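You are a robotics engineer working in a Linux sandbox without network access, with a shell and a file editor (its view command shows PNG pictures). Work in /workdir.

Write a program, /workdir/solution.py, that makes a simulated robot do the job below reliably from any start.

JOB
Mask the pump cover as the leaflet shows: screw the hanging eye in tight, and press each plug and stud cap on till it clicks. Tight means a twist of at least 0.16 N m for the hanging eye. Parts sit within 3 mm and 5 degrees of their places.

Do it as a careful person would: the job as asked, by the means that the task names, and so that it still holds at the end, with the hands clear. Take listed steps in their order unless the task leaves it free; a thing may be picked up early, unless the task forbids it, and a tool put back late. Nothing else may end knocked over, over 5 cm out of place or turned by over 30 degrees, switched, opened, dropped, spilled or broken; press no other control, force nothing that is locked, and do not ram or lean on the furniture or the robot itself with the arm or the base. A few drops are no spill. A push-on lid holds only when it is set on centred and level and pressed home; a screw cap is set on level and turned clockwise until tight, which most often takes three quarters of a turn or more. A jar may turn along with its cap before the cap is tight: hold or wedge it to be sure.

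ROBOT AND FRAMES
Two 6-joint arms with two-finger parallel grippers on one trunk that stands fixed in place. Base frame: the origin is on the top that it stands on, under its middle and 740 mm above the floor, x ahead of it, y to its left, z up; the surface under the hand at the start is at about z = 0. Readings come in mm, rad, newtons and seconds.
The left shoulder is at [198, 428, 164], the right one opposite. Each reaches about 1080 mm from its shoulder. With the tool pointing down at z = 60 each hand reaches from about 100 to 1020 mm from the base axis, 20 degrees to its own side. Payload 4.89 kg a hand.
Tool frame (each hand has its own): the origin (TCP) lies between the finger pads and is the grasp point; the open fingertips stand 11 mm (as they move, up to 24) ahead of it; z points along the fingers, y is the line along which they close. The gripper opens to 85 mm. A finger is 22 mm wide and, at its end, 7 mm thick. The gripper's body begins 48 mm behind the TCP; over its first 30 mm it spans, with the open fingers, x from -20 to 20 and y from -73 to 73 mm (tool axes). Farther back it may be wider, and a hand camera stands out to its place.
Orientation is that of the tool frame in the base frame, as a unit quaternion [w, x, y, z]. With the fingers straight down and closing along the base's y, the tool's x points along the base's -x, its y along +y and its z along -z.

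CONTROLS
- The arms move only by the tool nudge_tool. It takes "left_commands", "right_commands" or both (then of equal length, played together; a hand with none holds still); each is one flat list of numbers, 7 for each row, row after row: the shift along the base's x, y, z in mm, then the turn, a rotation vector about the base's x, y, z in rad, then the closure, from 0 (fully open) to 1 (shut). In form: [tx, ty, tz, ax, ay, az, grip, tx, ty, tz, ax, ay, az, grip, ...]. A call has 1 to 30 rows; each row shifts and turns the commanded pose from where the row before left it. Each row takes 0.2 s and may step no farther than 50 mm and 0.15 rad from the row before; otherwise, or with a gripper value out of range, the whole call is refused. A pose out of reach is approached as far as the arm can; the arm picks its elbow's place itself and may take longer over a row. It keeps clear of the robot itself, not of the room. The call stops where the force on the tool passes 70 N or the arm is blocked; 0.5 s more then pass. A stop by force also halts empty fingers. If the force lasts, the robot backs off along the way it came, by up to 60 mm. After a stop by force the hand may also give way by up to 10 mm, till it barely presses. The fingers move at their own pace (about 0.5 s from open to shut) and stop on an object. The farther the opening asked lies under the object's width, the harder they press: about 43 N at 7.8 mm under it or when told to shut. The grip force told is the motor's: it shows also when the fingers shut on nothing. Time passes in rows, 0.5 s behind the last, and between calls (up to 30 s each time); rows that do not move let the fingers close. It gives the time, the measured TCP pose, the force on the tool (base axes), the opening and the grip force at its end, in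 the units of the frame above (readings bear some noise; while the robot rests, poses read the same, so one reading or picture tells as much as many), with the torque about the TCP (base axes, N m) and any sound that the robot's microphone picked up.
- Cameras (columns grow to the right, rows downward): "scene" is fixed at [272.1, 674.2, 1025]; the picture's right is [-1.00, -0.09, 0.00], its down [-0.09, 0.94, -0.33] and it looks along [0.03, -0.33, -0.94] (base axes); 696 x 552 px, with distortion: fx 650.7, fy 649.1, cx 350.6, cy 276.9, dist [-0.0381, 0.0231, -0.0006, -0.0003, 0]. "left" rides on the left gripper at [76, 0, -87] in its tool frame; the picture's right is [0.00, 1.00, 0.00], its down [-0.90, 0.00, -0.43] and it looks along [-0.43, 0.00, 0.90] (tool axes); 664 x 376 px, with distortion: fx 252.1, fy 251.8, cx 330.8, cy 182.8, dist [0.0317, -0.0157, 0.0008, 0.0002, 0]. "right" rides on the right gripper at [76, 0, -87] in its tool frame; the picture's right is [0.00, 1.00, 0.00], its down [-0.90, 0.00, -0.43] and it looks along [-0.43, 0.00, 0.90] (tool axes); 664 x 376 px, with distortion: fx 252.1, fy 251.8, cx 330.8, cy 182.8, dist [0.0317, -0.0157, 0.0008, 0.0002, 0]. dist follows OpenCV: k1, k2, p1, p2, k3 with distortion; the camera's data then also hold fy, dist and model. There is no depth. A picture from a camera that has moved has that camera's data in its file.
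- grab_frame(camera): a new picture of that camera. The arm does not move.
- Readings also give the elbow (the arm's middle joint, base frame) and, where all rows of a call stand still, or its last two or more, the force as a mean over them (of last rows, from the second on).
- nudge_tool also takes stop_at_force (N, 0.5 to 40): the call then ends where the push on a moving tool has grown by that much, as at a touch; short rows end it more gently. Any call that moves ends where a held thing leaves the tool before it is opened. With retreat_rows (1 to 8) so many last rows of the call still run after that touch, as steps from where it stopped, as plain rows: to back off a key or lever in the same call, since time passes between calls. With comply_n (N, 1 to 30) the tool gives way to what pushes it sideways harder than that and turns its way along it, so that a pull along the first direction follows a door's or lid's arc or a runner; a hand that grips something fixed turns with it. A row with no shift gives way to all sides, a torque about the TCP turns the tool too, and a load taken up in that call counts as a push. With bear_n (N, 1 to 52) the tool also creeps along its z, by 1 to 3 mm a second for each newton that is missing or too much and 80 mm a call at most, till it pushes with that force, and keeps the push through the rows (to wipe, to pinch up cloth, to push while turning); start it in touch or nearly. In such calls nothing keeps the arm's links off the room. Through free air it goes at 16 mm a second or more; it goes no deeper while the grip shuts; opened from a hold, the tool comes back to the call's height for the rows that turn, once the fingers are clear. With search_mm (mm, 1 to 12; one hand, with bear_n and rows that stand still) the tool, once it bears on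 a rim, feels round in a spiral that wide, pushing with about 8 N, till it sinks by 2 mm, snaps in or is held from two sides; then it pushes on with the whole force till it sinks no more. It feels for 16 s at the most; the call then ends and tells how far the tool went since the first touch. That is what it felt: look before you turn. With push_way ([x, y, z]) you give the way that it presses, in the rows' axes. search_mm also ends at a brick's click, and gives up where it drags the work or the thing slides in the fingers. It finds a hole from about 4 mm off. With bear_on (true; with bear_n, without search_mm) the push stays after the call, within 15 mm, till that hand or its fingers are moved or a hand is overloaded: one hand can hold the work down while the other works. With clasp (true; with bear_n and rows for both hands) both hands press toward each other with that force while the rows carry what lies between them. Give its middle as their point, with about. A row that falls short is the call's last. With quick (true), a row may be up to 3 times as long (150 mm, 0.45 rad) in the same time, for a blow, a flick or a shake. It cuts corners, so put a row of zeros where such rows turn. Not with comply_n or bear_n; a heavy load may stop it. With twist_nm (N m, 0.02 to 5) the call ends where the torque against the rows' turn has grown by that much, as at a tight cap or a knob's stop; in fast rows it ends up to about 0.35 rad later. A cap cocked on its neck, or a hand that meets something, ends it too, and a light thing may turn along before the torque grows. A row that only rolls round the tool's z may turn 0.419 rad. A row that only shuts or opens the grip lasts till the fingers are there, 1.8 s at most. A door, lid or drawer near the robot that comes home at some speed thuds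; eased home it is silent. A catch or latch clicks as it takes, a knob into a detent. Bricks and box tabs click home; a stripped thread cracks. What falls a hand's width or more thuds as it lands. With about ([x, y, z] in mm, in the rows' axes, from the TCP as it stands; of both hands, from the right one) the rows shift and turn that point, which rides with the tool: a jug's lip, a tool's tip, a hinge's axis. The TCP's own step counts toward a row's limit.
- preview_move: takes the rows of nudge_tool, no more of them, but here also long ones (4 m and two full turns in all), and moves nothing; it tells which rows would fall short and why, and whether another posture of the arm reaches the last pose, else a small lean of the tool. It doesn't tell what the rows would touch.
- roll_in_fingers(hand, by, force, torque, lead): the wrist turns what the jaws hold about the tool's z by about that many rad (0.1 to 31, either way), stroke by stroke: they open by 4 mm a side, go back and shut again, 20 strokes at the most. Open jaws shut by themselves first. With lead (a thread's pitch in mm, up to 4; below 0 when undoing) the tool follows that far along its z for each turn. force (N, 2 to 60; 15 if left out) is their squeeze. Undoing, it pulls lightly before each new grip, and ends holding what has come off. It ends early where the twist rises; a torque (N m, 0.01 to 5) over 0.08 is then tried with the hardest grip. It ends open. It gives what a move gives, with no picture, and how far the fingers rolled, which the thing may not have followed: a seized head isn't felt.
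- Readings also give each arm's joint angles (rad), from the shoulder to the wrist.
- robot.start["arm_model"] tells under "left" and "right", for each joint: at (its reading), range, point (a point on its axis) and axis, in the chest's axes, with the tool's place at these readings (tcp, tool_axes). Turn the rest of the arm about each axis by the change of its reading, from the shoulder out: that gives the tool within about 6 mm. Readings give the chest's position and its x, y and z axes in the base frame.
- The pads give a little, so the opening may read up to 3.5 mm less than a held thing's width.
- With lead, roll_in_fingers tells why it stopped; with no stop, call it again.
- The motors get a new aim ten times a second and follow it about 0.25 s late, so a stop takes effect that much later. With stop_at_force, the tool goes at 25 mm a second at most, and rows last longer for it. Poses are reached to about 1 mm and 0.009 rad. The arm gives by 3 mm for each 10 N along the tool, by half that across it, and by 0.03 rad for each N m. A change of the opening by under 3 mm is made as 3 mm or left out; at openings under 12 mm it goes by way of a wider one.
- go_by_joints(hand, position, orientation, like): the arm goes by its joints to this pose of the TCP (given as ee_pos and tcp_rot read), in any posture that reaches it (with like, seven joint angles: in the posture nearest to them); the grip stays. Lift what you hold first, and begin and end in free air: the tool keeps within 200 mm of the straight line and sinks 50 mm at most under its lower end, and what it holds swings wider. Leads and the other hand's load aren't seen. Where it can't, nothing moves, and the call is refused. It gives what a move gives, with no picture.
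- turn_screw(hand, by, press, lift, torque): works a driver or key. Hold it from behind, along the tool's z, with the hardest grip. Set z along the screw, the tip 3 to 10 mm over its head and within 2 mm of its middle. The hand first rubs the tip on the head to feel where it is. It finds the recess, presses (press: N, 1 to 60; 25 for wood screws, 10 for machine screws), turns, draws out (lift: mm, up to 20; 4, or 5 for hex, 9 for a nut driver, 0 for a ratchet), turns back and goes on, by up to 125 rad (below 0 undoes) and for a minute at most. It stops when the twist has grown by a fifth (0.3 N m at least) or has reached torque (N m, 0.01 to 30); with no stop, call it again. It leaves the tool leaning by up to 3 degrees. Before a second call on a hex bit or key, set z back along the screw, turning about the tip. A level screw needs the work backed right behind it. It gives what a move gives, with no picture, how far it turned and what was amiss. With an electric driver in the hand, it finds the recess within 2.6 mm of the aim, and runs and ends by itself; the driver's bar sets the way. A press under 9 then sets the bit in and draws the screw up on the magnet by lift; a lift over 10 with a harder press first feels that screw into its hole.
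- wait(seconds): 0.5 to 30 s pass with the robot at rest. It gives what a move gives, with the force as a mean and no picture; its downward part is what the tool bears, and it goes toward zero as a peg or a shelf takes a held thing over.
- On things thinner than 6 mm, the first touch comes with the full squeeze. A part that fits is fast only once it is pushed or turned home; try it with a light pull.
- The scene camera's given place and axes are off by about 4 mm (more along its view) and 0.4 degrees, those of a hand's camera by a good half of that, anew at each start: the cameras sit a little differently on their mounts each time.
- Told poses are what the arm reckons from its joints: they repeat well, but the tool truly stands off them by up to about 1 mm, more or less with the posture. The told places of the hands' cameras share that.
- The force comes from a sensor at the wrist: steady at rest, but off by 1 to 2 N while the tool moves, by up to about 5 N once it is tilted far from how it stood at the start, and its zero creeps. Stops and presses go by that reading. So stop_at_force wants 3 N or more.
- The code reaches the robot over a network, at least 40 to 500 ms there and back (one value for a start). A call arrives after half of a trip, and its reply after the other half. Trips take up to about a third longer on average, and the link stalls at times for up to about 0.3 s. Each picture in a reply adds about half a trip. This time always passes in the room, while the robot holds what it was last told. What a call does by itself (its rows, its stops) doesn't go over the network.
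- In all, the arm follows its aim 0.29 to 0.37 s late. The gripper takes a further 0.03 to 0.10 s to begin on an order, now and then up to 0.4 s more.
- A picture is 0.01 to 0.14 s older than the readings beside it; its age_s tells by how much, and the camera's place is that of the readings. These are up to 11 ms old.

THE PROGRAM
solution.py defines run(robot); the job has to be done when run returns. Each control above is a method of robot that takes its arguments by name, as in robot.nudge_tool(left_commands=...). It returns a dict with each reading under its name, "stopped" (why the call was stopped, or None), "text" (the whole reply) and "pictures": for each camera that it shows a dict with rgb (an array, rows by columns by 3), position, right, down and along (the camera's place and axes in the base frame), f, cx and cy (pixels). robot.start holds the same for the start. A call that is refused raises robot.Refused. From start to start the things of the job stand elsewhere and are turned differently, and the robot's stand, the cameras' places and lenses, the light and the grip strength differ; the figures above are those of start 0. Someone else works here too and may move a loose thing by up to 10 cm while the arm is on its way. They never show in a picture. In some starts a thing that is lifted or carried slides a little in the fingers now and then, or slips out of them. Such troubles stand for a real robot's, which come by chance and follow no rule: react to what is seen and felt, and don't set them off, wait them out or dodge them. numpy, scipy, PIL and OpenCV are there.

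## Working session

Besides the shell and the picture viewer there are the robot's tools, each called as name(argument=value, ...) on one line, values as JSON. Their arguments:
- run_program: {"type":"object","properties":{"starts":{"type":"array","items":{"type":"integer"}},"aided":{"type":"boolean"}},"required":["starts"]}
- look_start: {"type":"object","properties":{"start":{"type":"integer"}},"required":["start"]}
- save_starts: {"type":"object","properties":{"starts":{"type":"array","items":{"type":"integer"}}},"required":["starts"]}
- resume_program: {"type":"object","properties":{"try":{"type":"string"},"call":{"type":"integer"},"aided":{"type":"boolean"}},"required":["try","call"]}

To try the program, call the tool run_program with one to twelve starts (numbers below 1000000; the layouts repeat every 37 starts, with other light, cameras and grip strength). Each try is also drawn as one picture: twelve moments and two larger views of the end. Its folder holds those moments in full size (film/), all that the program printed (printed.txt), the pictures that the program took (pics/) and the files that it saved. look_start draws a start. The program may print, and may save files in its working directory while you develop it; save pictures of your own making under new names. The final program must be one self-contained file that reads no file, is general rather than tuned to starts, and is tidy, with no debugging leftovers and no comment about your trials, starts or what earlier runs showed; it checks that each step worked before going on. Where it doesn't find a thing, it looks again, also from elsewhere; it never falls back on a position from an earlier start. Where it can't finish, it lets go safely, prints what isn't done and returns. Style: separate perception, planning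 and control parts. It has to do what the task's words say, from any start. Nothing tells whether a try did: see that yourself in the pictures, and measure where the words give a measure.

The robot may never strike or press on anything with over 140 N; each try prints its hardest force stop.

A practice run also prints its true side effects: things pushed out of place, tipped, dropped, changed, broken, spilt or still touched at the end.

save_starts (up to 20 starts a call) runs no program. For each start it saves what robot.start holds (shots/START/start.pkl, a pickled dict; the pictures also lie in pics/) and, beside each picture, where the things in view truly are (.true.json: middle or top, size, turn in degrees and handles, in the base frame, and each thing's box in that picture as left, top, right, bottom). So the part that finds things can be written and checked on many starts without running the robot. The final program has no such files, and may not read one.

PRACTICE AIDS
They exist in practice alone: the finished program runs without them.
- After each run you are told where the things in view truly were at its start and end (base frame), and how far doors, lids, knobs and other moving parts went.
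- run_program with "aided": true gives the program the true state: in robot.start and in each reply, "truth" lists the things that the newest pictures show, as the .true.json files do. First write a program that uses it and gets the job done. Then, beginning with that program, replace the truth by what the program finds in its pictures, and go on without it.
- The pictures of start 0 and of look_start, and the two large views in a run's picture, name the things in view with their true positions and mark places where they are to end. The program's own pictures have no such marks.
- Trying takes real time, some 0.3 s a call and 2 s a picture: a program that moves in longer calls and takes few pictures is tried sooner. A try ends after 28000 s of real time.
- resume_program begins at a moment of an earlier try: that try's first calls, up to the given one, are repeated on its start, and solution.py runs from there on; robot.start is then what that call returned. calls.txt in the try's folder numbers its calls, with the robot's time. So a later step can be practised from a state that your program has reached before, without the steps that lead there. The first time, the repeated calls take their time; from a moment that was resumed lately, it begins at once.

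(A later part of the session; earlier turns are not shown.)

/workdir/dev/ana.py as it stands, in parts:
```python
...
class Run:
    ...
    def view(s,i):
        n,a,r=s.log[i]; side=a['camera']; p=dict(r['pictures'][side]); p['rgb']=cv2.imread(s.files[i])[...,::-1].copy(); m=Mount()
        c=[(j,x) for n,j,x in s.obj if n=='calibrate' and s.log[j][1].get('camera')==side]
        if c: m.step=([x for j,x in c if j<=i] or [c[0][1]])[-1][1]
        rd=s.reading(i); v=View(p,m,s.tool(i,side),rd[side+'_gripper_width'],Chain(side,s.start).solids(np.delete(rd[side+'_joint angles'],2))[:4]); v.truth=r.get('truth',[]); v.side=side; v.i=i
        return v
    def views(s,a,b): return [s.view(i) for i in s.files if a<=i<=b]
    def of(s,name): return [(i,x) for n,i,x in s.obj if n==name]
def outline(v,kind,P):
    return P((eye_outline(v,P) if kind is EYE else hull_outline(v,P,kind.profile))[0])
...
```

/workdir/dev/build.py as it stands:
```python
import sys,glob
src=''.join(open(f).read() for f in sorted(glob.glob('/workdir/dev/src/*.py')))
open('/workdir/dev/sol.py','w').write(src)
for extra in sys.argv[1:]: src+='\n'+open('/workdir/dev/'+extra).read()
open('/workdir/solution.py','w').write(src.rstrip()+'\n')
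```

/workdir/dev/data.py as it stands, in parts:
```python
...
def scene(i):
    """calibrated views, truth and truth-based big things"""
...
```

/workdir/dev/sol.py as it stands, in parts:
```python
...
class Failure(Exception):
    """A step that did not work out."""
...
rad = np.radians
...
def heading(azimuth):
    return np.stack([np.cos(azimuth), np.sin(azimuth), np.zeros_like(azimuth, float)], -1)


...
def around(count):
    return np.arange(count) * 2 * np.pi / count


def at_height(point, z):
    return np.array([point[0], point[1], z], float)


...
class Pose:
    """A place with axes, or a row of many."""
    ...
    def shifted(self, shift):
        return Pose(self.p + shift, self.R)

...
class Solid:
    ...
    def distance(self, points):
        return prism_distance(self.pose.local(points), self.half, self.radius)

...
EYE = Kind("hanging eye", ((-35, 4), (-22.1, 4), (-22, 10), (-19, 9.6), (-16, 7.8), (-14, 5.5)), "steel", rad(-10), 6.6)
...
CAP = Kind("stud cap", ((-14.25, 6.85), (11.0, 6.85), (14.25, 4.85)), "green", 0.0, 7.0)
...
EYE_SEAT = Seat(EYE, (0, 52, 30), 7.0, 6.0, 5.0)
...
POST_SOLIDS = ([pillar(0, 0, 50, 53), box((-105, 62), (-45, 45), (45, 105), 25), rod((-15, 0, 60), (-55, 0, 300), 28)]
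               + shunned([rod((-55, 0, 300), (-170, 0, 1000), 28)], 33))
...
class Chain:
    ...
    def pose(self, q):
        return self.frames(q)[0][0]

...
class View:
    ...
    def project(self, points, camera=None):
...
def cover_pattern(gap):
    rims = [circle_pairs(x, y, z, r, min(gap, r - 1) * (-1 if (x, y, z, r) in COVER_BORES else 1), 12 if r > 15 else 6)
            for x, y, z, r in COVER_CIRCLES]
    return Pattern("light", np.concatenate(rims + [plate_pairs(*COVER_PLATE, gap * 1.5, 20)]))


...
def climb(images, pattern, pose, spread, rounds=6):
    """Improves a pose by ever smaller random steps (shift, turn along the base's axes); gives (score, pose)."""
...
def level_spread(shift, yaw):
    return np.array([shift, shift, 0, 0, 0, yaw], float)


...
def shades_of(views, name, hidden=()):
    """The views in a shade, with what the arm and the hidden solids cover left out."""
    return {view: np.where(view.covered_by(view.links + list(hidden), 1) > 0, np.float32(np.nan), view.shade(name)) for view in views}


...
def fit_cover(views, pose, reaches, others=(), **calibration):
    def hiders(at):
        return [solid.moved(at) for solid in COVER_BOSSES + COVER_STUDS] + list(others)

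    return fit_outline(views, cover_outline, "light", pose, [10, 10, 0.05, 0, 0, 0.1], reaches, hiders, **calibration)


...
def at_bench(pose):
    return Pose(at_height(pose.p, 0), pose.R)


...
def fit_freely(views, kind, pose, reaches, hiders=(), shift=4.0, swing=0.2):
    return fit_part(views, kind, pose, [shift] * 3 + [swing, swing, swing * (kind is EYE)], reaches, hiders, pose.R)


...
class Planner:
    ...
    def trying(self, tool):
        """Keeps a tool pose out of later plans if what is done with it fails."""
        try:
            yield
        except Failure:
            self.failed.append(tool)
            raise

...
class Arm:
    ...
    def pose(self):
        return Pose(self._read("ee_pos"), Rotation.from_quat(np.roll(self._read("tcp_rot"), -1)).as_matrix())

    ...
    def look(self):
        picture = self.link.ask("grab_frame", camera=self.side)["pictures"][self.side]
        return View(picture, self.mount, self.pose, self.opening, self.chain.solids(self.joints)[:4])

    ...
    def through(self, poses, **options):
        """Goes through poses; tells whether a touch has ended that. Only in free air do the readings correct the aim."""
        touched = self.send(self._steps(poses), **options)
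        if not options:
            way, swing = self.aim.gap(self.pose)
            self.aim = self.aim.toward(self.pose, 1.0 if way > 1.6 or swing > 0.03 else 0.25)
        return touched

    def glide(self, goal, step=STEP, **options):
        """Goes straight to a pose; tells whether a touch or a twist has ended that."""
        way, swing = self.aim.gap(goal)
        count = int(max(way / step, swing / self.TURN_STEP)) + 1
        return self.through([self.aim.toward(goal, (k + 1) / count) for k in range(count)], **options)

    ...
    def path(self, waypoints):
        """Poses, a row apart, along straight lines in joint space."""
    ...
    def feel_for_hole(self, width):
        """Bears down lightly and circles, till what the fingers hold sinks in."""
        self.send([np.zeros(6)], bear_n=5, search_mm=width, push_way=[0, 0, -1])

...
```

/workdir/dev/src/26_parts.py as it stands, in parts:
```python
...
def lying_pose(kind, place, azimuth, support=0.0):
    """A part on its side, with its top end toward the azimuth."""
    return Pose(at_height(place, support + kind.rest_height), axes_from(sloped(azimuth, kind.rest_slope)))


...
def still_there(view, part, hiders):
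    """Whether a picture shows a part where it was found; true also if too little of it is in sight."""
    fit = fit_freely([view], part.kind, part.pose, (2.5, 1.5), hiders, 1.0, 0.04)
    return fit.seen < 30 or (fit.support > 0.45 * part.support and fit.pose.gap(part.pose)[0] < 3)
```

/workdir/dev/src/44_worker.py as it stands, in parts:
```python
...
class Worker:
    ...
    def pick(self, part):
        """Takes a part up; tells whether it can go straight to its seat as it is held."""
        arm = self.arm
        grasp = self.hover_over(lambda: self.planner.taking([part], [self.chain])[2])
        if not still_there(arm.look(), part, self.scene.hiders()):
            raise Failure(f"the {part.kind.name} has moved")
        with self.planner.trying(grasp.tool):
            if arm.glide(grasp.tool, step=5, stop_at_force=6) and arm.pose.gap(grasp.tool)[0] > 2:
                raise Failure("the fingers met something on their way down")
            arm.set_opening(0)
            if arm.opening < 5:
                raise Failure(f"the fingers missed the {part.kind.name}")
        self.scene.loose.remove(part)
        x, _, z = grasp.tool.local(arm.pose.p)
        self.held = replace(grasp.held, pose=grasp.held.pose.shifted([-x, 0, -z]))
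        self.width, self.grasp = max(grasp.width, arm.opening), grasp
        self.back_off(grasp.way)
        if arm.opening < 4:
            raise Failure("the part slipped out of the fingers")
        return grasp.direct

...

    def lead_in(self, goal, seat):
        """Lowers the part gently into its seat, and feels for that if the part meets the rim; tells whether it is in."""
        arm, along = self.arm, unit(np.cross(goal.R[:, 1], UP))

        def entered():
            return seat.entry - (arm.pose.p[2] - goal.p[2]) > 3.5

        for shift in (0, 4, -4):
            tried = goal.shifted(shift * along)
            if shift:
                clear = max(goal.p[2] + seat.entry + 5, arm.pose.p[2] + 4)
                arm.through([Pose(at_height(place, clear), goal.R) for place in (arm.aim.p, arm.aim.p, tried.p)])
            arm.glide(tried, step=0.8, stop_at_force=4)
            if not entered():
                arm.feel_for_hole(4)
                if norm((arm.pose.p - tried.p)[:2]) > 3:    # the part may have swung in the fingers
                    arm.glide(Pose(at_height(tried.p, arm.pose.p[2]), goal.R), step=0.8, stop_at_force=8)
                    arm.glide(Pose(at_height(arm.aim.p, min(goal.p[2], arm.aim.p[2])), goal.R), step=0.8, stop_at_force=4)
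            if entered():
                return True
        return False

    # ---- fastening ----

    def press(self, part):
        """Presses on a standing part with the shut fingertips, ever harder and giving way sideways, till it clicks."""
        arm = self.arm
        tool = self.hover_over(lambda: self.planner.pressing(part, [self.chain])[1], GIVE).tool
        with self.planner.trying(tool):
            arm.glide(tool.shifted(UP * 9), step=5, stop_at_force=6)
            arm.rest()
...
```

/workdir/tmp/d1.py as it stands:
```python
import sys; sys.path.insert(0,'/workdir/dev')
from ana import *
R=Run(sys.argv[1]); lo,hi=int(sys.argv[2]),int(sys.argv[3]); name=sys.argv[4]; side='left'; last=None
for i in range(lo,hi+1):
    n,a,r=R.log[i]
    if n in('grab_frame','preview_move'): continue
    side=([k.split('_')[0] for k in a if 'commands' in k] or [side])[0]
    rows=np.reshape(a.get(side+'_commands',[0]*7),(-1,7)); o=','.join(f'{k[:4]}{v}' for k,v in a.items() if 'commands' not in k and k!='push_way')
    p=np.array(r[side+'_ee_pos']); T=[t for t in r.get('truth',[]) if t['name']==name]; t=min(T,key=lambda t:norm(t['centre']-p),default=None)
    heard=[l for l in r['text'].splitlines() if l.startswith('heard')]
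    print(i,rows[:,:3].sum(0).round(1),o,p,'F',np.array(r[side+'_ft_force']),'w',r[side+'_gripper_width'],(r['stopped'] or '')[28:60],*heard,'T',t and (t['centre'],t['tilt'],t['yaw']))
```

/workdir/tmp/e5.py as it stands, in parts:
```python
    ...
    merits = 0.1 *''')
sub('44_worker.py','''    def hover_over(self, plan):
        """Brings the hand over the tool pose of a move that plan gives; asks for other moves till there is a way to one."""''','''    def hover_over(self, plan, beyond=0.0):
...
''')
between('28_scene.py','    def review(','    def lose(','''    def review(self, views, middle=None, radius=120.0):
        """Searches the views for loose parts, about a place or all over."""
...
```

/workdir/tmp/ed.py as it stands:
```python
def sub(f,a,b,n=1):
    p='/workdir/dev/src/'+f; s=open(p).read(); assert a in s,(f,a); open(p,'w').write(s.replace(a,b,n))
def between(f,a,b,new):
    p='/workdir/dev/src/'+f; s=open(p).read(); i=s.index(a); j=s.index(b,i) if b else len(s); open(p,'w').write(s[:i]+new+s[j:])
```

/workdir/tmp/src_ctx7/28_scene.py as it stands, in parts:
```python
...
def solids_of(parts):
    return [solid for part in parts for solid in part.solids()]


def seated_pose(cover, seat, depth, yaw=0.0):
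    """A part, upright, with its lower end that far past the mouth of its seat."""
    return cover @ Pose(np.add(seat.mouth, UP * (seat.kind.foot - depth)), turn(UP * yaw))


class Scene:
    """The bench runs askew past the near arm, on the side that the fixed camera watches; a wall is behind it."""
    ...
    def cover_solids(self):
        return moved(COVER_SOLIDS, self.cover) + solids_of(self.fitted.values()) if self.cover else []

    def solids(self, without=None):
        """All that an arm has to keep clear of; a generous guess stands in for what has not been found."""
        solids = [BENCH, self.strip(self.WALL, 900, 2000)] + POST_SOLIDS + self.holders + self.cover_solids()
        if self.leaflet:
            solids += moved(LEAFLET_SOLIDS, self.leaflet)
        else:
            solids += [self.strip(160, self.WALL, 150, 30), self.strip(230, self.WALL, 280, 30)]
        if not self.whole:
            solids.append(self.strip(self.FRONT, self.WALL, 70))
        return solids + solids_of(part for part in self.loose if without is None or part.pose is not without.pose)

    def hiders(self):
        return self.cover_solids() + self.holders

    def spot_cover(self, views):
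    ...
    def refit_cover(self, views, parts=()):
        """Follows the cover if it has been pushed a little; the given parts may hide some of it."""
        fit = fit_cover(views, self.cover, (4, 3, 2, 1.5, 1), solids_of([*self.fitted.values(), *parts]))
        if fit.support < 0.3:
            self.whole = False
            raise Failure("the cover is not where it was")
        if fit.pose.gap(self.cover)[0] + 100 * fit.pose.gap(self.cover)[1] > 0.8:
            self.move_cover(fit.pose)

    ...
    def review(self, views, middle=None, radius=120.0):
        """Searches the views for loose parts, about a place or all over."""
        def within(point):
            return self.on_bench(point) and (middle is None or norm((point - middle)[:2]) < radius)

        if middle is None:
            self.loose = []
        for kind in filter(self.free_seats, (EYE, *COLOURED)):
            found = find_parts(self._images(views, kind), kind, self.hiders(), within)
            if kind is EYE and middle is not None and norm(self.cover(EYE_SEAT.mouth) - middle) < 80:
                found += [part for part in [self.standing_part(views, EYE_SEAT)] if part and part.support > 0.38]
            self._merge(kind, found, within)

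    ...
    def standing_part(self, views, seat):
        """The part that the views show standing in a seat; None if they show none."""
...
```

View /workdir/tmp/a.png

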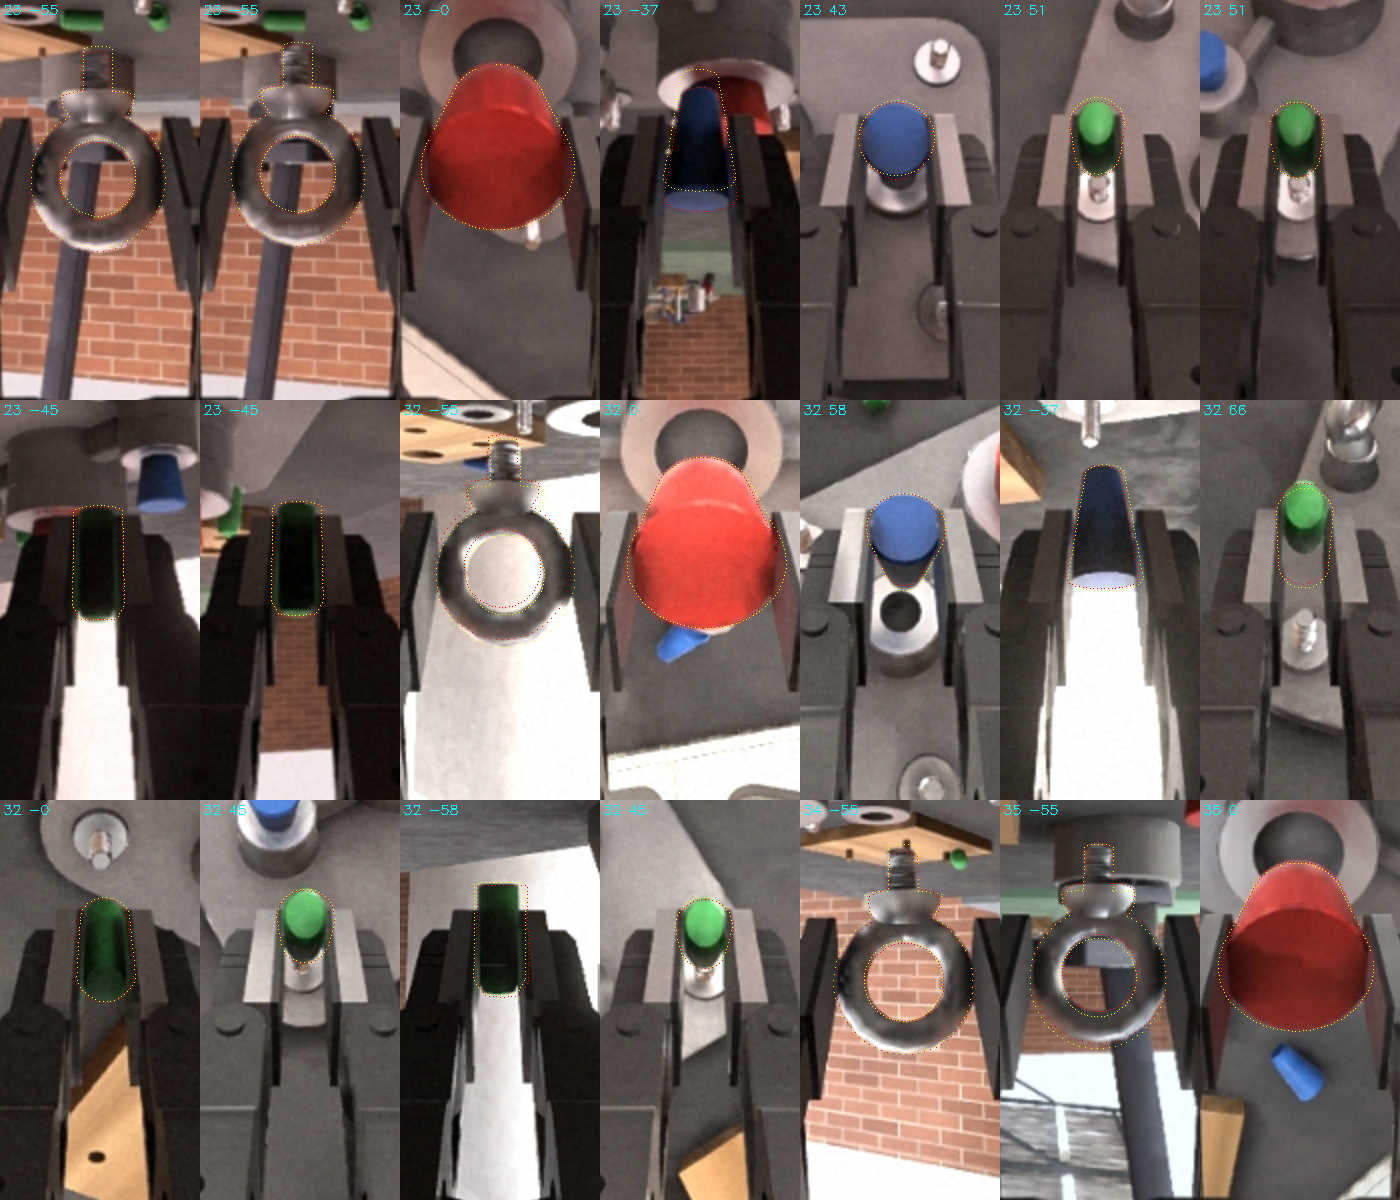

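```bash
cd /workdir && export OMP_NUM_THREADS=1 && sed -n 95,103p runs/030_start20/trace.txt | cut -c1-170; python3 tmp/d1.py 030_20 400 408 'stud cap'; sed -n 113,121p runs/030_start51/trace.txt | cut -c1-170; python3 tmp/d1.py 030_51 531 538 'stud cap'; cat > tmp/d4.py <<'EOF'
import sys; sys.path.insert(0,'/workdir/dev')
from ana import *
np.set_printoptions(precision=2,suppress=True)
R=Run('030_32'); ims=[]
P=lying_pose(CAP,[97.8,-24.9],rad(144))
for i in [479,495]+[k for k in R.files if 508<k<516][:1]:
    v=R.view(i); f=fit_freely([v],CAP,P,(2.5,1.5),[],1.0,0.04); print(i,f.support,f.seen,f.pose.p-P.p)
    im=cv2.resize(v.rgb[...,::-1],None,fx=3,fy=3); q=(3*v.project(P.p[None])[0]).astype(int)
    for u in v.project(outline(v,CAP,P)): cv2.circle(im,tuple(np.round(3*u+1).astype(int)),0,(0,255,255))
    ims.append(im[q[1]-150:q[1]+150,q[0]-200:q[0]+200])
cv2.imwrite('tmp/a.png',np.hstack(ims))
EOF
python3 tmp/d4.py
```

```text
[391] taking left <green [ 30.4 220.1   7. ] az-21 el0 s0.81 l0.60> direct tilt-45 slant45 w14/26 m15.7 
[400] review  
[400] inspect <green [ 30.8 219.6   7. ] az-24 el0 s0.82 l0.63> 
[400] taking left <green [ 30.8 219.6   7. ] az-24 el0 s0.82 l0.63> direct tilt-45 slant45 w14/26 m15.7 
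[405] !! pick the fingers missed the stud cap
[409] taking left <green [ 30.8 219.6   7. ] az-24 el0 s0.82 l0.63> direct tilt-32 slant58 w14/26 m15.2 
[418] review  
[427] review  
[427] inspect <green [-43.8 205.8   7. ] az-78 el0 s0.88 l0.63> 
402 [  5.5  73.4 -18.9]  [ 41.6 214.4  71.5] F [-0.7  0.7 -0.6] w 25.5  T ([31.0, 219.0, 7.0], 90, -23.0)
404 [  0.1   0.1 -45.1] stop6 [ 41.7 214.9  26.4] F [-0.8  0.8  0. ] w 25.5  T ([-44.0, 206.0, 7.0], 90, 12.0)
405 [0. 0. 0.]  [ 41.7 214.9  26.4] F [-0.9  0.8  0. ] w 0.0  T ([-44.0, 206.0, 7.0], 90, 12.0)
406 [0 0 0] seco0.5 [ 41.7 214.9  26.4] F [-0.5  0.8  0.2] w 0.0  T ([-44.0, 206.0, 7.0], 90, 12.0)
407 [0. 0. 0.]  [ 41.8 214.9  26.4] F [-1.   0.8  0.1] w 10.0  T ([-44.0, 206.0, 7.0], 90, 12.0)
[522] taking right <green [ 503.6 -371.5    7. ] az85 el0 s0.88 l0.64> direct tilt-32 slant58 w14/26 m15.1 
[531] review  
[531] inspect <green [ 503.7 -371.7    7. ] az85 el0 s0.88 l0.63> 
[531] taking right <green [ 503.7 -371.7    7. ] az85 el0 s0.88 l0.63> direct tilt-32 slant58 w14/26 m15.1 
[536] !! pick the fingers missed the stud cap
[540] taking right <green [ 503.7 -371.7    7. ] az85 el0 s0.88 l0.63> direct tilt32 slant58 w14/26 m11.1 
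[549] review  
[558] review  
[558] inspect <green [ 544.7 -448.4    7. ] az-46 el0 s0.84 l0.63> 
533 [ 66.1  53.9 -17.4]  [ 504.4 -362.6   72.3] F [ 0.6  1.  -0.5] w 25.5  T ([504.0, -372.0, 7.0], 90, 85.0)
535 [  0.   -0.  -44.9] stop6 [ 504.8 -362.6   27.5] F [0.5 1.2 0. ] w 25.5  T ([545.0, -449.0, 7.0], 90, -137.0)
536 [0. 0. 0.]  [ 504.7 -362.6   27.4] F [0.4 1.3 0. ] w 0.0  T ([545.0, -449.0, 7.0], 90, -137.0)
537 [0 0 0] seco0.5 [ 504.7 -362.6   27.5] F [ 0.3  1.1 -0.2] w 0.0  T ([545.0, -449.0, 7.0], 90, -137.0)
538 [0. 0. 0.]  [ 504.8 -362.6   27.4] F [0.4 1.2 0. ] w 9.9  T ([545.0, -449.0, 7.0], 90, -137.0)
479 0.3653918553787066 82 [ 0.14  0.24 -0.1 ]
495 0.3644070762790014 82 [0.   0.26 0.09]
511 0.40723932771106 82 [-0.08  0.17  0.01]
```

View /workdir/tmp/a.png

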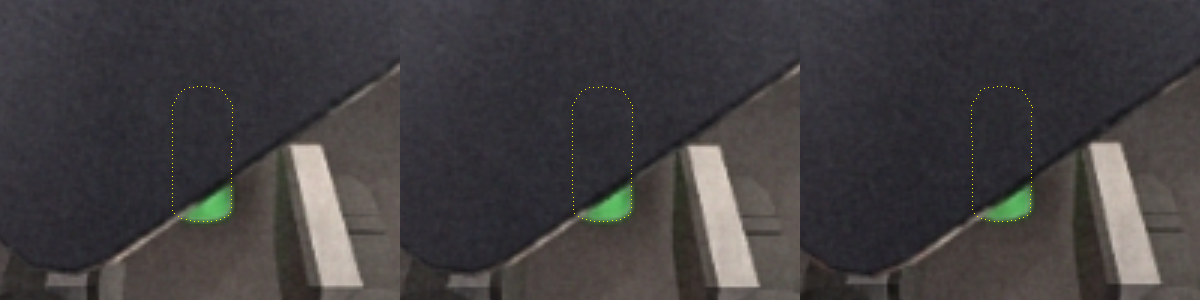

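```bash
cd /workdir && export OMP_NUM_THREADS=1 && cat > tmp/e1.py <<'EOF'
from ed import *
between('44_worker.py','    def lead_in','    # ---- fastening','''    def lead_in(self, goal, seat):
        """Lowers the part gently into its seat; tells whether it is in.

        A plug or cap that meets the rim is slid about till it sinks in. The eye would twist out of the pads
        that way, so it is lifted and tried at place after place along a spiral.
        """
        arm = self.arm

        def entered():
            offset = arm.pose.p - goal.p
            return seat.entry - offset[2] > 3.5 and norm(offset[:2]) < 4.5

        arm.glide(goal, step=0.8, stop_at_force=4)
        if seat is not EYE_SEAT and not entered():
            arm.feel_for_hole(4)
        for count in range(1, 30):
            if seat is not EYE_SEAT or entered():
                break
            tried = goal.shifted(0.55 * np.sqrt(count + 1) * heading(2.4 * count))
            arm.through([Pose(at_height(place, arm.pose.p[2] + 3), goal.R) for place in (arm.aim.p, arm.aim.p, tried.p)])
            arm.glide(tried, step=0.8, stop_at_force=4)
        return entered()

''')
sub('44_worker.py','''        if not still_there(arm.look(), part, self.scene.hiders()):
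            raise Failure(f"the {part.kind.name} has moved")
        with self.planner.trying(grasp.tool):
''','''        with self.planner.trying(grasp.tool):
            if not still_there(arm.look(), part, self.scene.hiders()):
                raise Failure(f"the {part.kind.name} has moved")
''')
sub('28_scene.py','return self.cover_solids() + self.holders\n','return self.cover_solids() + self.holders + POST_SOLIDS\n')
sub('28_scene.py','''        return solids + solids_of(part for part in self.loose if without is None or part.pose is not without.pose)
''','''        parts = [part for part in self.loose if part.clear or part.kind is not EYE]
        return solids + solids_of(part for part in parts if without is None or part.pose is not without.pose)
''')
sub('28_scene.py','''        fit = fit_cover(views, self.cover, (4, 3, 2, 1.5, 1), solids_of([*self.fitted.values(), *parts]))
        if fit.support < 0.3:
''','''        def fit_from(pose):
            return fit_cover(views, pose, (4, 3, 2, 1.5, 1), solids_of([*self.fitted.values(), *parts]))

        fit = fit_from(self.cover)
        if fit.support < 0.5 and len(views) > 1:
            rough = climb(shades_of(views, "light"), cover_pattern(4), self.cover, level_spread(6, 0.04))[1]
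            fit = max(fit, fit_from(rough), key=lambda fit: fit.support)
        if fit.support < 0.3:
''')
sub('28_scene.py','''            if kind is EYE and middle is not None and norm(self.cover(EYE_SEAT.mouth) - middle) < 80:
''','''            if kind is EYE and (middle is None or norm(self.cover(EYE_SEAT.mouth) - middle) < 80):
''')
EOF
(cd tmp && python3 e1.py) && python3 dev/build.py x_record.py; cat > tmp/d5.py <<'EOF'
import sys,time; sys.path.insert(0,'/workdir/dev')
from ana import *
np.set_printoptions(precision=1,suppress=True)
def best(sc,views):
    seat=EYE_SEAT
    starts = [seated_pose(sc.cover, seat, *way) for way in product((seat.depth, seat.depth + seat.travel), around(12)[:6])]
    others = [solid for solid in sc.hiders() if solid.distance(starts[0].p) > 0]
    return max(fit_freely(views, seat.kind, start, (4, 3, 2, 1.5), others, 2.0, 0.06).support for start in starts)
for r in sys.argv[1:]:
    R=Run(r)
    for i,(pp,_) in R.of('calibrate')[:4]:
        idx=[k for k in R.files if k<=i][-11:]; V=[R.view(k) for k in idx]; sc=Scene(R.start); sc.cover=at_bench(Pose(*pp)); t0=time.time()
        print(r,i,f'{best(sc,V):.2f} {time.time()-t0:.0f}s',flush=True)
        if r!='030_34': break
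R=Run('030_34'); sc=Scene(R.start); sc.cover=at_bench(Pose(*R.of('calibrate')[0][1][0])); sc.refit_cover(R.views(86,95)); print(sc.cover.p)
EOF
python3 tmp/d5.py 030_34 030_13 030_19 030_20 030_23 > tmp/o1 & python3 tmp/d5.py 030_29 030_30 030_32 030_33 030_35 030_49 030_51 > tmp/o2; wait; cat tmp/o1 tmp/o2
```

```text
030_34 36 0.32 2s
030_34 130 0.59 2s
030_34 167 0.55 2s
030_34 202 0.59 2s
030_13 36 0.33 2s
030_19 36 0.39 2s
030_20 36 0.33 2s
030_23 36 0.36 2s
[ 272.  -210.5    0. ]
030_29 36 0.33 2s
030_30 36 0.30 2s
030_32 36 0.36 2s
030_33 36 0.32 2s
030_35 36 0.30 2s
030_49 36 0.35 2s
030_51 36 0.31 2s
[ 272.  -210.5    0. ]
```

```bash
cd /workdir && cat > tmp/e1.py <<'EOF'
from ed import *
sub('28_scene.py','''                found += [part for part in [self.standing_part(views, EYE_SEAT)] if part and part.support > 0.38]
''','''                standing = self.standing_part(views, EYE_SEAT)
                found += [standing] if standing and standing.support > (0.46 if middle is None else 0.38) else []
''')
EOF
(cd tmp && python3 e1.py) && python3 dev/build.py x_record.py && python3 -m pyflakes solution.py 2>&1 | head
```

```text
python3.13: No module named pyflakes
```

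run_program(starts=[34,60,69,37,38,39,41,42,46,48,54,59], aided=true)

```text
start 34: the program ran to its end; ended at 997 s after 592 calls; force stops 0; side effects: none; picture: runs/031_start34/film.png
truly, at the start (base frame, mm): pump cover middle [278.0, -207.0, 25.0], turned -41.0 degrees; small plug middle [170.0, -344.0, 7.0], turned 65.0 degrees; small plug middle [114.0, -226.0, 7.0], turned 139.0 degrees; stud cap middle [451.0, -216.0, 7.0], turned 1.0 degrees; stud cap middle [289.0, -382.0, 7.0], turned -56.0 degrees; stud cap middle [457.0, -428.0, 19.0], turned 175.0 degrees; stud cap middle [534.0, -313.0, 7.0], turned 1.0 degrees; hanging eye middle [271.0, -56.0, 8.0], turned 143.0 degrees; leaflet middle [430.0, 16.0, 133.0], turned -51.0 degrees; peg board middle [408.0, -445.0, 11.0], turned -34.0 degrees; plug block middle [120.0, -64.0, 11.0], turned -45.0 degrees
truly, at the end (base frame, mm): pump cover middle [277.0, -207.0, 25.0], turned -41.0 degrees; large plug middle [269.0, -216.0, 53.0], turned 147.0 degrees; small plug middle [226.0, -162.0, 42.0], turned -65.0 degrees; small plug middle [328.0, -251.0, 42.0], turned -111.0 degrees; stud cap middle [179.0, -189.0, 30.0], turned 179.0 degrees; stud cap middle [245.0, -112.0, 30.0], turned 108.0 degrees; stud cap middle [308.0, -301.0, 30.0], turned -73.0 degrees; stud cap middle [375.0, -224.0, 30.0], turned -67.0 degrees; hanging eye middle [311.0, -167.0, 45.0], turned 33.0 degrees; peg board middle [408.0, -445.0, 11.0], turned -34.0 degrees; plug block middle [120.0, -64.0, 11.0], turned -45.0 degrees; leaflet middle [430.0, 16.0, 133.0], turned -51.0 degrees
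wall 1051 cpu 100 calls 593 failures []

start 60: the program ran to its end; ended at 899 s after 549 calls; force stops 0; side effects: none; picture: runs/031_start60/film.png
truly, at the start (base frame, mm): pump cover middle [296.0, 248.0, 25.0], turned -131.0 degrees; large plug middle [504.0, 337.0, 17.0], turned 21.0 degrees; small plug middle [201.0, 401.0, 7.0], turned -117.0 degrees; small plug middle [575.0, 400.0, 7.0], turned 131.0 degrees; stud cap middle [110.0, 259.0, 7.0], turned -115.0 degrees; stud cap middle [197.0, 69.0, 7.0], turned -132.0 degrees; stud cap middle [162.0, 110.0, 7.0], turned 28.0 degrees; hanging eye middle [273.0, 422.0, 8.0], turned 50.0 degrees; plug block middle [431.0, 446.0, 11.0], turned -135.0 degrees; leaflet middle [565.0, 152.0, 133.0], turned -137.0 degrees
truly, at the end (base frame, mm): pump cover middle [297.0, 248.0, 25.0], turned -131.0 degrees; large plug middle [288.0, 256.0, 53.0], turned -21.0 degrees; small plug middle [341.0, 299.0, 42.0], turned -80.0 degrees; small plug middle [252.0, 197.0, 42.0], turned -172.0 degrees; stud cap middle [391.0, 279.0, 30.0], turned 79.0 degrees; stud cap middle [279.0, 150.0, 30.0], turned -53.0 degrees; stud cap middle [314.0, 346.0, 30.0], turned 63.0 degrees; stud cap middle [202.0, 217.0, 30.0], turned -10.0 degrees; hanging eye middle [336.0, 214.0, 45.0], turned -44.0 degrees; leaflet middle [565.0, 152.0, 133.0], turned -137.0 degrees; plug block middle [431.0, 446.0, 11.0], turned -135.0 degrees; peg board middle [66.0, 138.0, 11.0], turned -112.0 degrees
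wall 984 cpu 101 calls 550 failures []

start 69: the program ran to its end; ended at 1006 s after 647 calls; force stops 0; side effects: none; picture: runs/031_start69/film.png
truly, at the start (base frame, mm): pump cover middle [281.0, 217.0, 25.0], turned -139.0 degrees; large plug middle [568.0, 458.0, 17.0], turned -136.0 degrees; small plug middle [367.0, 564.0, 7.0], turned -49.0 degrees; small plug middle [351.0, 118.0, 7.0], turned -156.0 degrees; stud cap middle [173.0, 151.0, 7.0], turned -119.0 degrees; stud cap middle [98.0, -25.0, 7.0], turned 144.0 degrees; stud cap middle [193.0, 301.0, 7.0], turned -83.0 degrees; stud cap middle [135.0, 231.0, 7.0], turned 0.0 degrees; hanging eye middle [331.0, 472.0, 8.0], turned 89.0 degrees; leaflet middle [515.0, 32.0, 133.0], turned -124.0 degrees; plug block middle [389.0, 404.0, 11.0], turned -140.0 degrees
truly, at the end (base frame, mm): pump cover middle [281.0, 216.0, 25.0], turned -139.0 degrees; large plug middle [273.0, 225.0, 53.0], turned -141.0 degrees; small plug middle [332.0, 261.0, 42.0], turned -83.0 degrees; small plug middle [230.0, 172.0, 42.0], turned -96.0 degrees; stud cap middle [313.0, 311.0, 30.0], turned 46.0 degrees; stud cap middle [183.0, 199.0, 30.0], turned -69.0 degrees; stud cap middle [379.0, 234.0, 30.0], turned 51.0 degrees; stud cap middle [249.0, 121.0, 30.0], turned -30.0 degrees; hanging eye middle [315.0, 177.0, 45.0], turned -179.0 degrees; peg board middle [85.0, 95.0, 11.0], turned -133.0 degrees; leaflet middle [515.0, 32.0, 133.0], turned -124.0 degrees; plug block middle [389.0, 403.0, 11.0], turned -140.0 degrees
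wall 1139 cpu 140 calls 648 failures ['pick the stud cap has moved']

start 37: the program ran to its end; ended at 907 s after 582 calls; force stops 0; side effects: none; picture: runs/031_start37/film.png
truly, at the start (base frame, mm): pump cover middle [270.0, 276.0, 25.0], turned -134.0 degrees; large plug middle [370.0, 534.0, 22.0], turned -129.0 degrees; small plug middle [191.0, 412.0, 7.0], turned -130.0 degrees; small plug middle [479.0, 592.0, 7.0], turned 91.0 degrees; stud cap middle [45.0, 164.0, 19.0], turned 4.0 degrees; stud cap middle [296.0, 154.0, 7.0], turned 121.0 degrees; stud cap middle [406.0, 245.0, 7.0], turned 73.0 degrees; stud cap middle [168.0, 68.0, 7.0], turned -140.0 degrees; hanging eye middle [372.0, 201.0, 8.0], turned -79.0 degrees; leaflet middle [520.0, 72.0, 133.0], turned -146.0 degrees
truly, at the end (base frame, mm): pump cover middle [270.0, 276.0, 25.0], turned -134.0 degrees; large plug middle [261.0, 285.0, 53.0], turned 157.0 degrees; small plug middle [223.0, 227.0, 42.0], turned -155.0 degrees; small plug middle [317.0, 325.0, 42.0], turned 46.0 degrees; stud cap middle [366.0, 303.0, 30.0], turned -37.0 degrees; stud cap middle [247.0, 179.0, 30.0], turned -145.0 degrees; stud cap middle [293.0, 374.0, 30.0], turned 14.0 degrees; stud cap middle [173.0, 250.0, 30.0], turned -101.0 degrees; hanging eye middle [307.0, 240.0, 45.0], turned -50.0 degrees; leaflet middle [520.0, 72.0, 133.0], turned -146.0 degrees; peg board middle [44.0, 174.0, 11.0], turned -127.0 degrees; plug block middle [367.0, 491.0, 11.0], turned -129.0 degrees
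wall 992 cpu 96 calls 583 failures []

start 38: the program ran to its end; ended at 934 s after 574 calls; force stops 0; side effects: none; picture: runs/031_start38/film.png
truly, at the start (base frame, mm): pump cover middle [332.0, 190.0, 25.0], turned 129.0 degrees; large plug middle [457.0, 269.0, 17.0], turned 113.0 degrees; small plug middle [356.0, 357.0, 7.0], turned 5.0 degrees; small plug middle [207.0, 317.0, 7.0], turned -70.0 degrees; stud cap middle [126.0, 178.0, 7.0], turned 21.0 degrees; stud cap middle [217.0, 271.0, 7.0], turned -111.0 degrees; stud cap middle [120.0, 226.0, 7.0], turned -132.0 degrees; stud cap middle [288.0, 367.0, 7.0], turned -89.0 degrees; hanging eye middle [427.0, 415.0, 8.0], turned 96.0 degrees; leaflet middle [504.0, -2.0, 133.0], turned -136.0 degrees; plug block middle [533.0, 388.0, 11.0], turned -145.0 degrees; peg board middle [159.0, 103.0, 11.0], turned -135.0 degrees
truly, at the end (base frame, mm): pump cover middle [331.0, 190.0, 25.0], turned 130.0 degrees; large plug middle [340.0, 198.0, 53.0], turned 93.0 degrees; small plug middle [287.0, 242.0, 42.0], turned 47.0 degrees; small plug middle [374.0, 138.0, 42.0], turned -159.0 degrees; stud cap middle [236.0, 223.0, 30.0], turned -140.0 degrees; stud cap middle [315.0, 289.0, 30.0], turned 80.0 degrees; stud cap middle [425.0, 157.0, 30.0], turned 72.0 degrees; stud cap middle [347.0, 91.0, 30.0], turned 141.0 degrees; hanging eye middle [291.0, 157.0, 45.0], turned 173.0 degrees; plug block middle [533.0, 388.0, 11.0], turned -145.0 degrees; leaflet middle [504.0, -2.0, 133.0], turned -136.0 degrees; peg board middle [159.0, 103.0, 11.0], turned -135.0 degrees
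wall 1088 cpu 108 calls 575 failures ['pick the stud cap has moved']

start 39: the program ran to its end; ended at 1027 s after 552 calls; force stops 0; side effects: none; picture: runs/031_start39/film.png
truly, at the start (base frame, mm): pump cover middle [286.0, 193.0, 25.0], turned -135.0 degrees; large plug middle [215.0, 309.0, 17.0], turned 153.0 degrees; small plug middle [455.0, 557.0, 7.0], turned 43.0 degrees; small plug middle [529.0, 415.0, 7.0], turned -16.0 degrees; stud cap middle [146.0, 169.0, 7.0], turned -118.0 degrees; stud cap middle [410.0, 169.0, 7.0], turned 37.0 degrees; stud cap middle [108.0, -30.0, 7.0], turned -119.0 degrees; stud cap middle [80.0, 58.0, 19.0], turned 76.0 degrees; hanging eye middle [312.0, 381.0, 8.0], turned 57.0 degrees; leaflet middle [521.0, 37.0, 133.0], turned -127.0 degrees; plug block middle [363.0, 448.0, 11.0], turned -124.0 degrees; peg board middle [63.0, 117.0, 11.0], turned -134.0 degrees
truly, at the end (base frame, mm): pump cover middle [286.0, 193.0, 25.0], turned -135.0 degrees; large plug middle [278.0, 202.0, 53.0], turned 122.0 degrees; small plug middle [238.0, 145.0, 42.0], turned -64.0 degrees; small plug middle [334.0, 241.0, 42.0], turned 66.0 degrees; stud cap middle [383.0, 218.0, 30.0], turned -91.0 degrees; stud cap middle [311.0, 290.0, 30.0], turned 12.0 degrees; stud cap middle [189.0, 169.0, 30.0], turned -166.0 degrees; stud cap middle [261.0, 97.0, 30.0], turned -75.0 degrees; hanging eye middle [323.0, 157.0, 45.0], turned -165.0 degrees; peg board middle [63.0, 117.0, 11.0], turned -134.0 degrees; leaflet middle [521.0, 37.0, 133.0], turned -127.0 degrees; plug block middle [363.0, 448.0, 11.0], turned -124.0 degrees
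wall 1082 cpu 103 calls 553 failures []

start 41: the program ran to its end; ended at 826 s after 537 calls; force stops 0; side effects: none; picture: runs/031_start41/film.png
truly, at the start (base frame, mm): pump cover middle [272.0, -270.0, 25.0], turned -45.0 degrees; small plug middle [313.0, -138.0, 7.0], turned 59.0 degrees; small plug middle [184.0, 14.0, 7.0], turned -177.0 degrees; stud cap middle [552.0, -460.0, 7.0], turned 162.0 degrees; stud cap middle [242.0, -434.0, 7.0], turned 169.0 degrees; stud cap middle [114.0, -278.0, 7.0], turned 132.0 degrees; stud cap middle [204.0, -360.0, 7.0], turned -17.0 degrees; hanging eye middle [97.0, -124.0, 25.0], turned 104.0 degrees; leaflet middle [576.0, -147.0, 133.0], turned -32.0 degrees
truly, at the end (base frame, mm): pump cover middle [271.0, -269.0, 25.0], turned -45.0 degrees; large plug middle [263.0, -278.0, 53.0], turned 152.0 degrees; small plug middle [320.0, -317.0, 42.0], turned -6.0 degrees; small plug middle [223.0, -221.0, 42.0], turned 113.0 degrees; stud cap middle [297.0, -366.0, 30.0], turned -126.0 degrees; stud cap middle [174.0, -245.0, 30.0], turned 53.0 degrees; stud cap middle [368.0, -293.0, 30.0], turned -72.0 degrees; stud cap middle [246.0, -172.0, 30.0], turned 103.0 degrees; hanging eye middle [308.0, -232.0, 45.0], turned -146.0 degrees; peg board middle [428.0, -442.0, 11.0], turned -45.0 degrees; plug block middle [128.0, -127.0, 11.0], turned -45.0 degrees; leaflet middle [576.0, -147.0, 133.0], turned -32.0 degrees
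wall 895 cpu 75 calls 538 failures ['pick the fingers missed the stud cap']

start 42: the program ran to its end; ended at 1219 s after 841 calls; force stops 0; side effects: none; picture: runs/031_start42/film.png
truly, at the start (base frame, mm): pump cover middle [314.0, 204.0, 25.0], turned -130.0 degrees; large plug middle [488.0, 262.0, 17.0], turned 178.0 degrees; small plug middle [326.0, 468.0, 7.0], turned -114.0 degrees; small plug middle [309.0, 397.0, 7.0], turned -85.0 degrees; stud cap middle [177.0, -47.0, 7.0], turned 38.0 degrees; stud cap middle [55.0, 143.0, 7.0], turned 178.0 degrees; stud cap middle [119.0, 174.0, 7.0], turned 84.0 degrees; stud cap middle [112.0, 137.0, 15.0], turned 131.0 degrees; hanging eye middle [550.0, 407.0, 8.0], turned -172.0 degrees; leaflet middle [576.0, 79.0, 133.0], turned -129.0 degrees; plug block middle [455.0, 386.0, 11.0], turned -140.0 degrees; peg board middle [133.0, 66.0, 11.0], turned -139.0 degrees
truly, at the end (base frame, mm): pump cover middle [314.0, 204.0, 25.0], turned -130.0 degrees; large plug middle [305.0, 212.0, 53.0], turned 148.0 degrees; small plug middle [270.0, 152.0, 42.0], turned 99.0 degrees; small plug middle [357.0, 256.0, 42.0], turned -163.0 degrees; stud cap middle [298.0, 105.0, 30.0], turned -83.0 degrees; stud cap middle [408.0, 237.0, 30.0], turned 78.0 degrees; stud cap middle [219.0, 171.0, 30.0], turned -45.0 degrees; stud cap middle [330.0, 303.0, 30.0], turned -23.0 degrees; hanging eye middle [354.0, 171.0, 45.0], turned 7.0 degrees; plug block middle [455.0, 386.0, 11.0], turned -140.0 degrees; peg board middle [133.0, 66.0, 11.0], turned -139.0 degrees; leaflet middle [576.0, 79.0, 133.0], turned -129.0 degrees
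wall 1379 cpu 186 calls 842 failures ['hover_over the part slipped out of the fingers', 'hover_over the part slipped out of the fingers', 'hover_over the part slipped out of the fingers', 'hover_over the part slipped out of the fingers', 'fit_next the stud cap does not stand in its seat']

start 46: the program ran to its end; ended at 953 s after 606 calls; force stops 0; side effects: none; picture: runs/031_start46/film.png
truly, at the start (base frame, mm): pump cover middle [239.0, 316.0, 25.0], turned -116.0 degrees; large plug middle [483.0, 555.0, 17.0], turned -127.0 degrees; small plug middle [479.0, 350.0, 7.0], turned 16.0 degrees; small plug middle [305.0, 533.0, 7.0], turned -55.0 degrees; stud cap middle [280.0, 139.0, 7.0], turned -172.0 degrees; stud cap middle [72.0, 228.0, 14.0], turned 103.0 degrees; stud cap middle [143.0, 109.0, 7.0], turned -57.0 degrees; hanging eye middle [576.0, 428.0, 8.0], turned -17.0 degrees; leaflet middle [382.0, 38.0, 133.0], turned -131.0 degrees; plug block middle [431.0, 446.0, 11.0], turned -135.0 degrees
truly, at the end (base frame, mm): pump cover middle [239.0, 316.0, 25.0], turned -116.0 degrees; large plug middle [228.0, 321.0, 53.0], turned 147.0 degrees; small plug middle [209.0, 255.0, 42.0], turned -93.0 degrees; small plug middle [269.0, 377.0, 42.0], turned 29.0 degrees; stud cap middle [247.0, 216.0, 30.0], turned 2.0 degrees; stud cap middle [323.0, 371.0, 30.0], turned -125.0 degrees; stud cap middle [155.0, 261.0, 30.0], turned -77.0 degrees; stud cap middle [231.0, 416.0, 30.0], turned -14.0 degrees; hanging eye middle [286.0, 293.0, 45.0], turned -30.0 degrees; plug block middle [431.0, 446.0, 11.0], turned -135.0 degrees; peg board middle [86.0, 152.0, 11.0], turned -142.0 degrees; leaflet middle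 [382.0, 38.0, 133.0], turned -131.0 degrees
wall 1017 cpu 103 calls 607 failures []

start 48: the program ran to its end; ended at 1222 s after 751 calls; force stops 0; side effects: none; picture: runs/031_start48/film.png
truly, at the start (base frame, mm): pump cover middle [274.0, 344.0, 25.0], turned 140.0 degrees; large plug middle [570.0, 490.0, 17.0], turned -167.0 degrees; small plug middle [430.0, 205.0, 7.0], turned 103.0 degrees; small plug middle [244.0, 198.0, 7.0], turned 30.0 degrees; stud cap middle [151.0, 30.0, 7.0], turned -161.0 degrees; stud cap middle [163.0, 101.0, 7.0], turned -77.0 degrees; stud cap middle [10.0, 175.0, 13.0], turned 144.0 degrees; stud cap middle [97.0, 205.0, 13.0], turned 65.0 degrees; hanging eye middle [507.0, 341.0, 8.0], turned 109.0 degrees; leaflet middle [526.0, 65.0, 133.0], turned -129.0 degrees; plug block middle [431.0, 445.0, 11.0], turned -135.0 degrees
truly, at the end (base frame, mm): pump cover middle [274.0, 345.0, 25.0], turned 140.0 degrees; large plug middle [282.0, 354.0, 53.0], turned 152.0 degrees; small plug middle [222.0, 388.0, 42.0], turned -46.0 degrees; small plug middle [326.0, 301.0, 42.0], turned -152.0 degrees; stud cap middle [307.0, 250.0, 30.0], turned -67.0 degrees; stud cap middle [241.0, 439.0, 30.0], turned -42.0 degrees; stud cap middle [373.0, 329.0, 30.0], turned 91.0 degrees; stud cap middle [175.0, 361.0, 30.0], turned 114.0 degrees; hanging eye middle [241.0, 305.0, 45.0], turned -150.0 degrees; plug block middle [431.0, 445.0, 11.0], turned -135.0 degrees; peg board middle [70.0, 142.0, 11.0], turned -120.0 degrees; leaflet middle [526.0, 65.0, 133.0], turned -129.0 degrees
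wall 1286 cpu 147 calls 752 failures ['hover_over the part slipped out of the fingers']

start 54: the program ran to its end; ended at 1065 s after 655 calls; force stops 0; side effects: none; picture: runs/031_start54/film.png
truly, at the start (base frame, mm): pump cover middle [296.0, -211.0, 25.0], turned -42.0 degrees; large plug middle [164.0, 137.0, 17.0], turned -148.0 degrees; small plug middle [4.0, -181.0, 7.0], turned -160.0 degrees; small plug middle [185.0, -345.0, 7.0], turned -130.0 degrees; stud cap middle [413.0, -447.0, 7.0], turned 139.0 degrees; stud cap middle [457.0, -317.0, 19.0], turned 35.0 degrees; stud cap middle [364.0, -381.0, 7.0], turned 170.0 degrees; stud cap middle [342.0, -429.0, 7.0], turned 156.0 degrees; hanging eye middle [139.0, -131.0, 8.0], turned -33.0 degrees; leaflet middle [527.0, 4.0, 133.0], turned -45.0 degrees; plug block middle [179.0, -26.0, 11.0], turned -51.0 degrees; peg board middle [468.0, -370.0, 11.0], turned -35.0 degrees
truly, at the end (base frame, mm): pump cover middle [295.0, -211.0, 25.0], turned -42.0 degrees; large plug middle [287.0, -220.0, 53.0], turned -160.0 degrees; small plug middle [244.0, -165.0, 42.0], turned 122.0 degrees; small plug middle [346.0, -256.0, 42.0], turned -119.0 degrees; stud cap middle [393.0, -230.0, 30.0], turned 122.0 degrees; stud cap middle [197.0, -191.0, 30.0], turned 59.0 degrees; stud cap middle [325.0, -306.0, 30.0], turned 144.0 degrees; stud cap middle [265.0, -115.0, 30.0], turned 25.0 degrees; hanging eye middle [330.0, -172.0, 45.0], turned -111.0 degrees; plug block middle [179.0, -26.0, 11.0], turned -51.0 degrees; leaflet middle [527.0, 4.0, 133.0], turned -45.0 degrees; peg board middle [468.0, -370.0, 11.0], turned -35.0 degrees
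wall 1185 cpu 146 calls 656 failures []

start 59: the program ran to its end; ended at 1046 s after 607 calls; force stops 0; side effects: none; picture: runs/031_start59/film.png
truly, at the start (base frame, mm): pump cover middle [283.0, -193.0, 25.0], turned -53.0 degrees; large plug middle [-17.0, -114.0, 17.0], turned 53.0 degrees; small plug middle [65.0, 72.0, 7.0], turned -31.0 degrees; small plug middle [165.0, -312.0, 7.0], turned -138.0 degrees; stud cap middle [351.0, -336.0, 7.0], turned -133.0 degrees; stud cap middle [214.0, -337.0, 7.0], turned -10.0 degrees; stud cap middle [525.0, -405.0, 7.0], turned 74.0 degrees; stud cap middle [562.0, -398.0, 7.0], turned -150.0 degrees; hanging eye middle [158.0, 101.0, 13.0], turned 102.0 degrees; leaflet middle [564.0, -46.0, 133.0], turned -55.0 degrees; peg board middle [428.0, -371.0, 11.0], turned -45.0 degrees; plug block middle [188.0, 12.0, 11.0], turned -33.0 degrees
truly, at the end (base frame, mm): pump cover middle [282.0, -193.0, 25.0], turned -53.0 degrees; large plug middle [273.0, -200.0, 53.0], turned -30.0 degrees; small plug middle [323.0, -247.0, 42.0], turned -75.0 degrees; small plug middle [241.0, -139.0, 42.0], turned -82.0 degrees; stud cap middle [190.0, -155.0, 30.0], turned 127.0 degrees; stud cap middle [294.0, -292.0, 30.0], turned -66.0 degrees; stud cap middle [271.0, -94.0, 30.0], turned 99.0 degrees; hanging eye middle [324.0, -162.0, 45.0], turned -54.0 degrees; leaflet middle [564.0, -46.0, 133.0], turned -55.0 degrees; peg board middle [428.0, -371.0, 11.0], turned -45.0 degrees; plug block middle [188.0, 12.0, 11.0], turned -33.0 degrees
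wall 1098 cpu 94 calls 608 failures ['stand_in_seat the hanging eye does not go into its seat']
```

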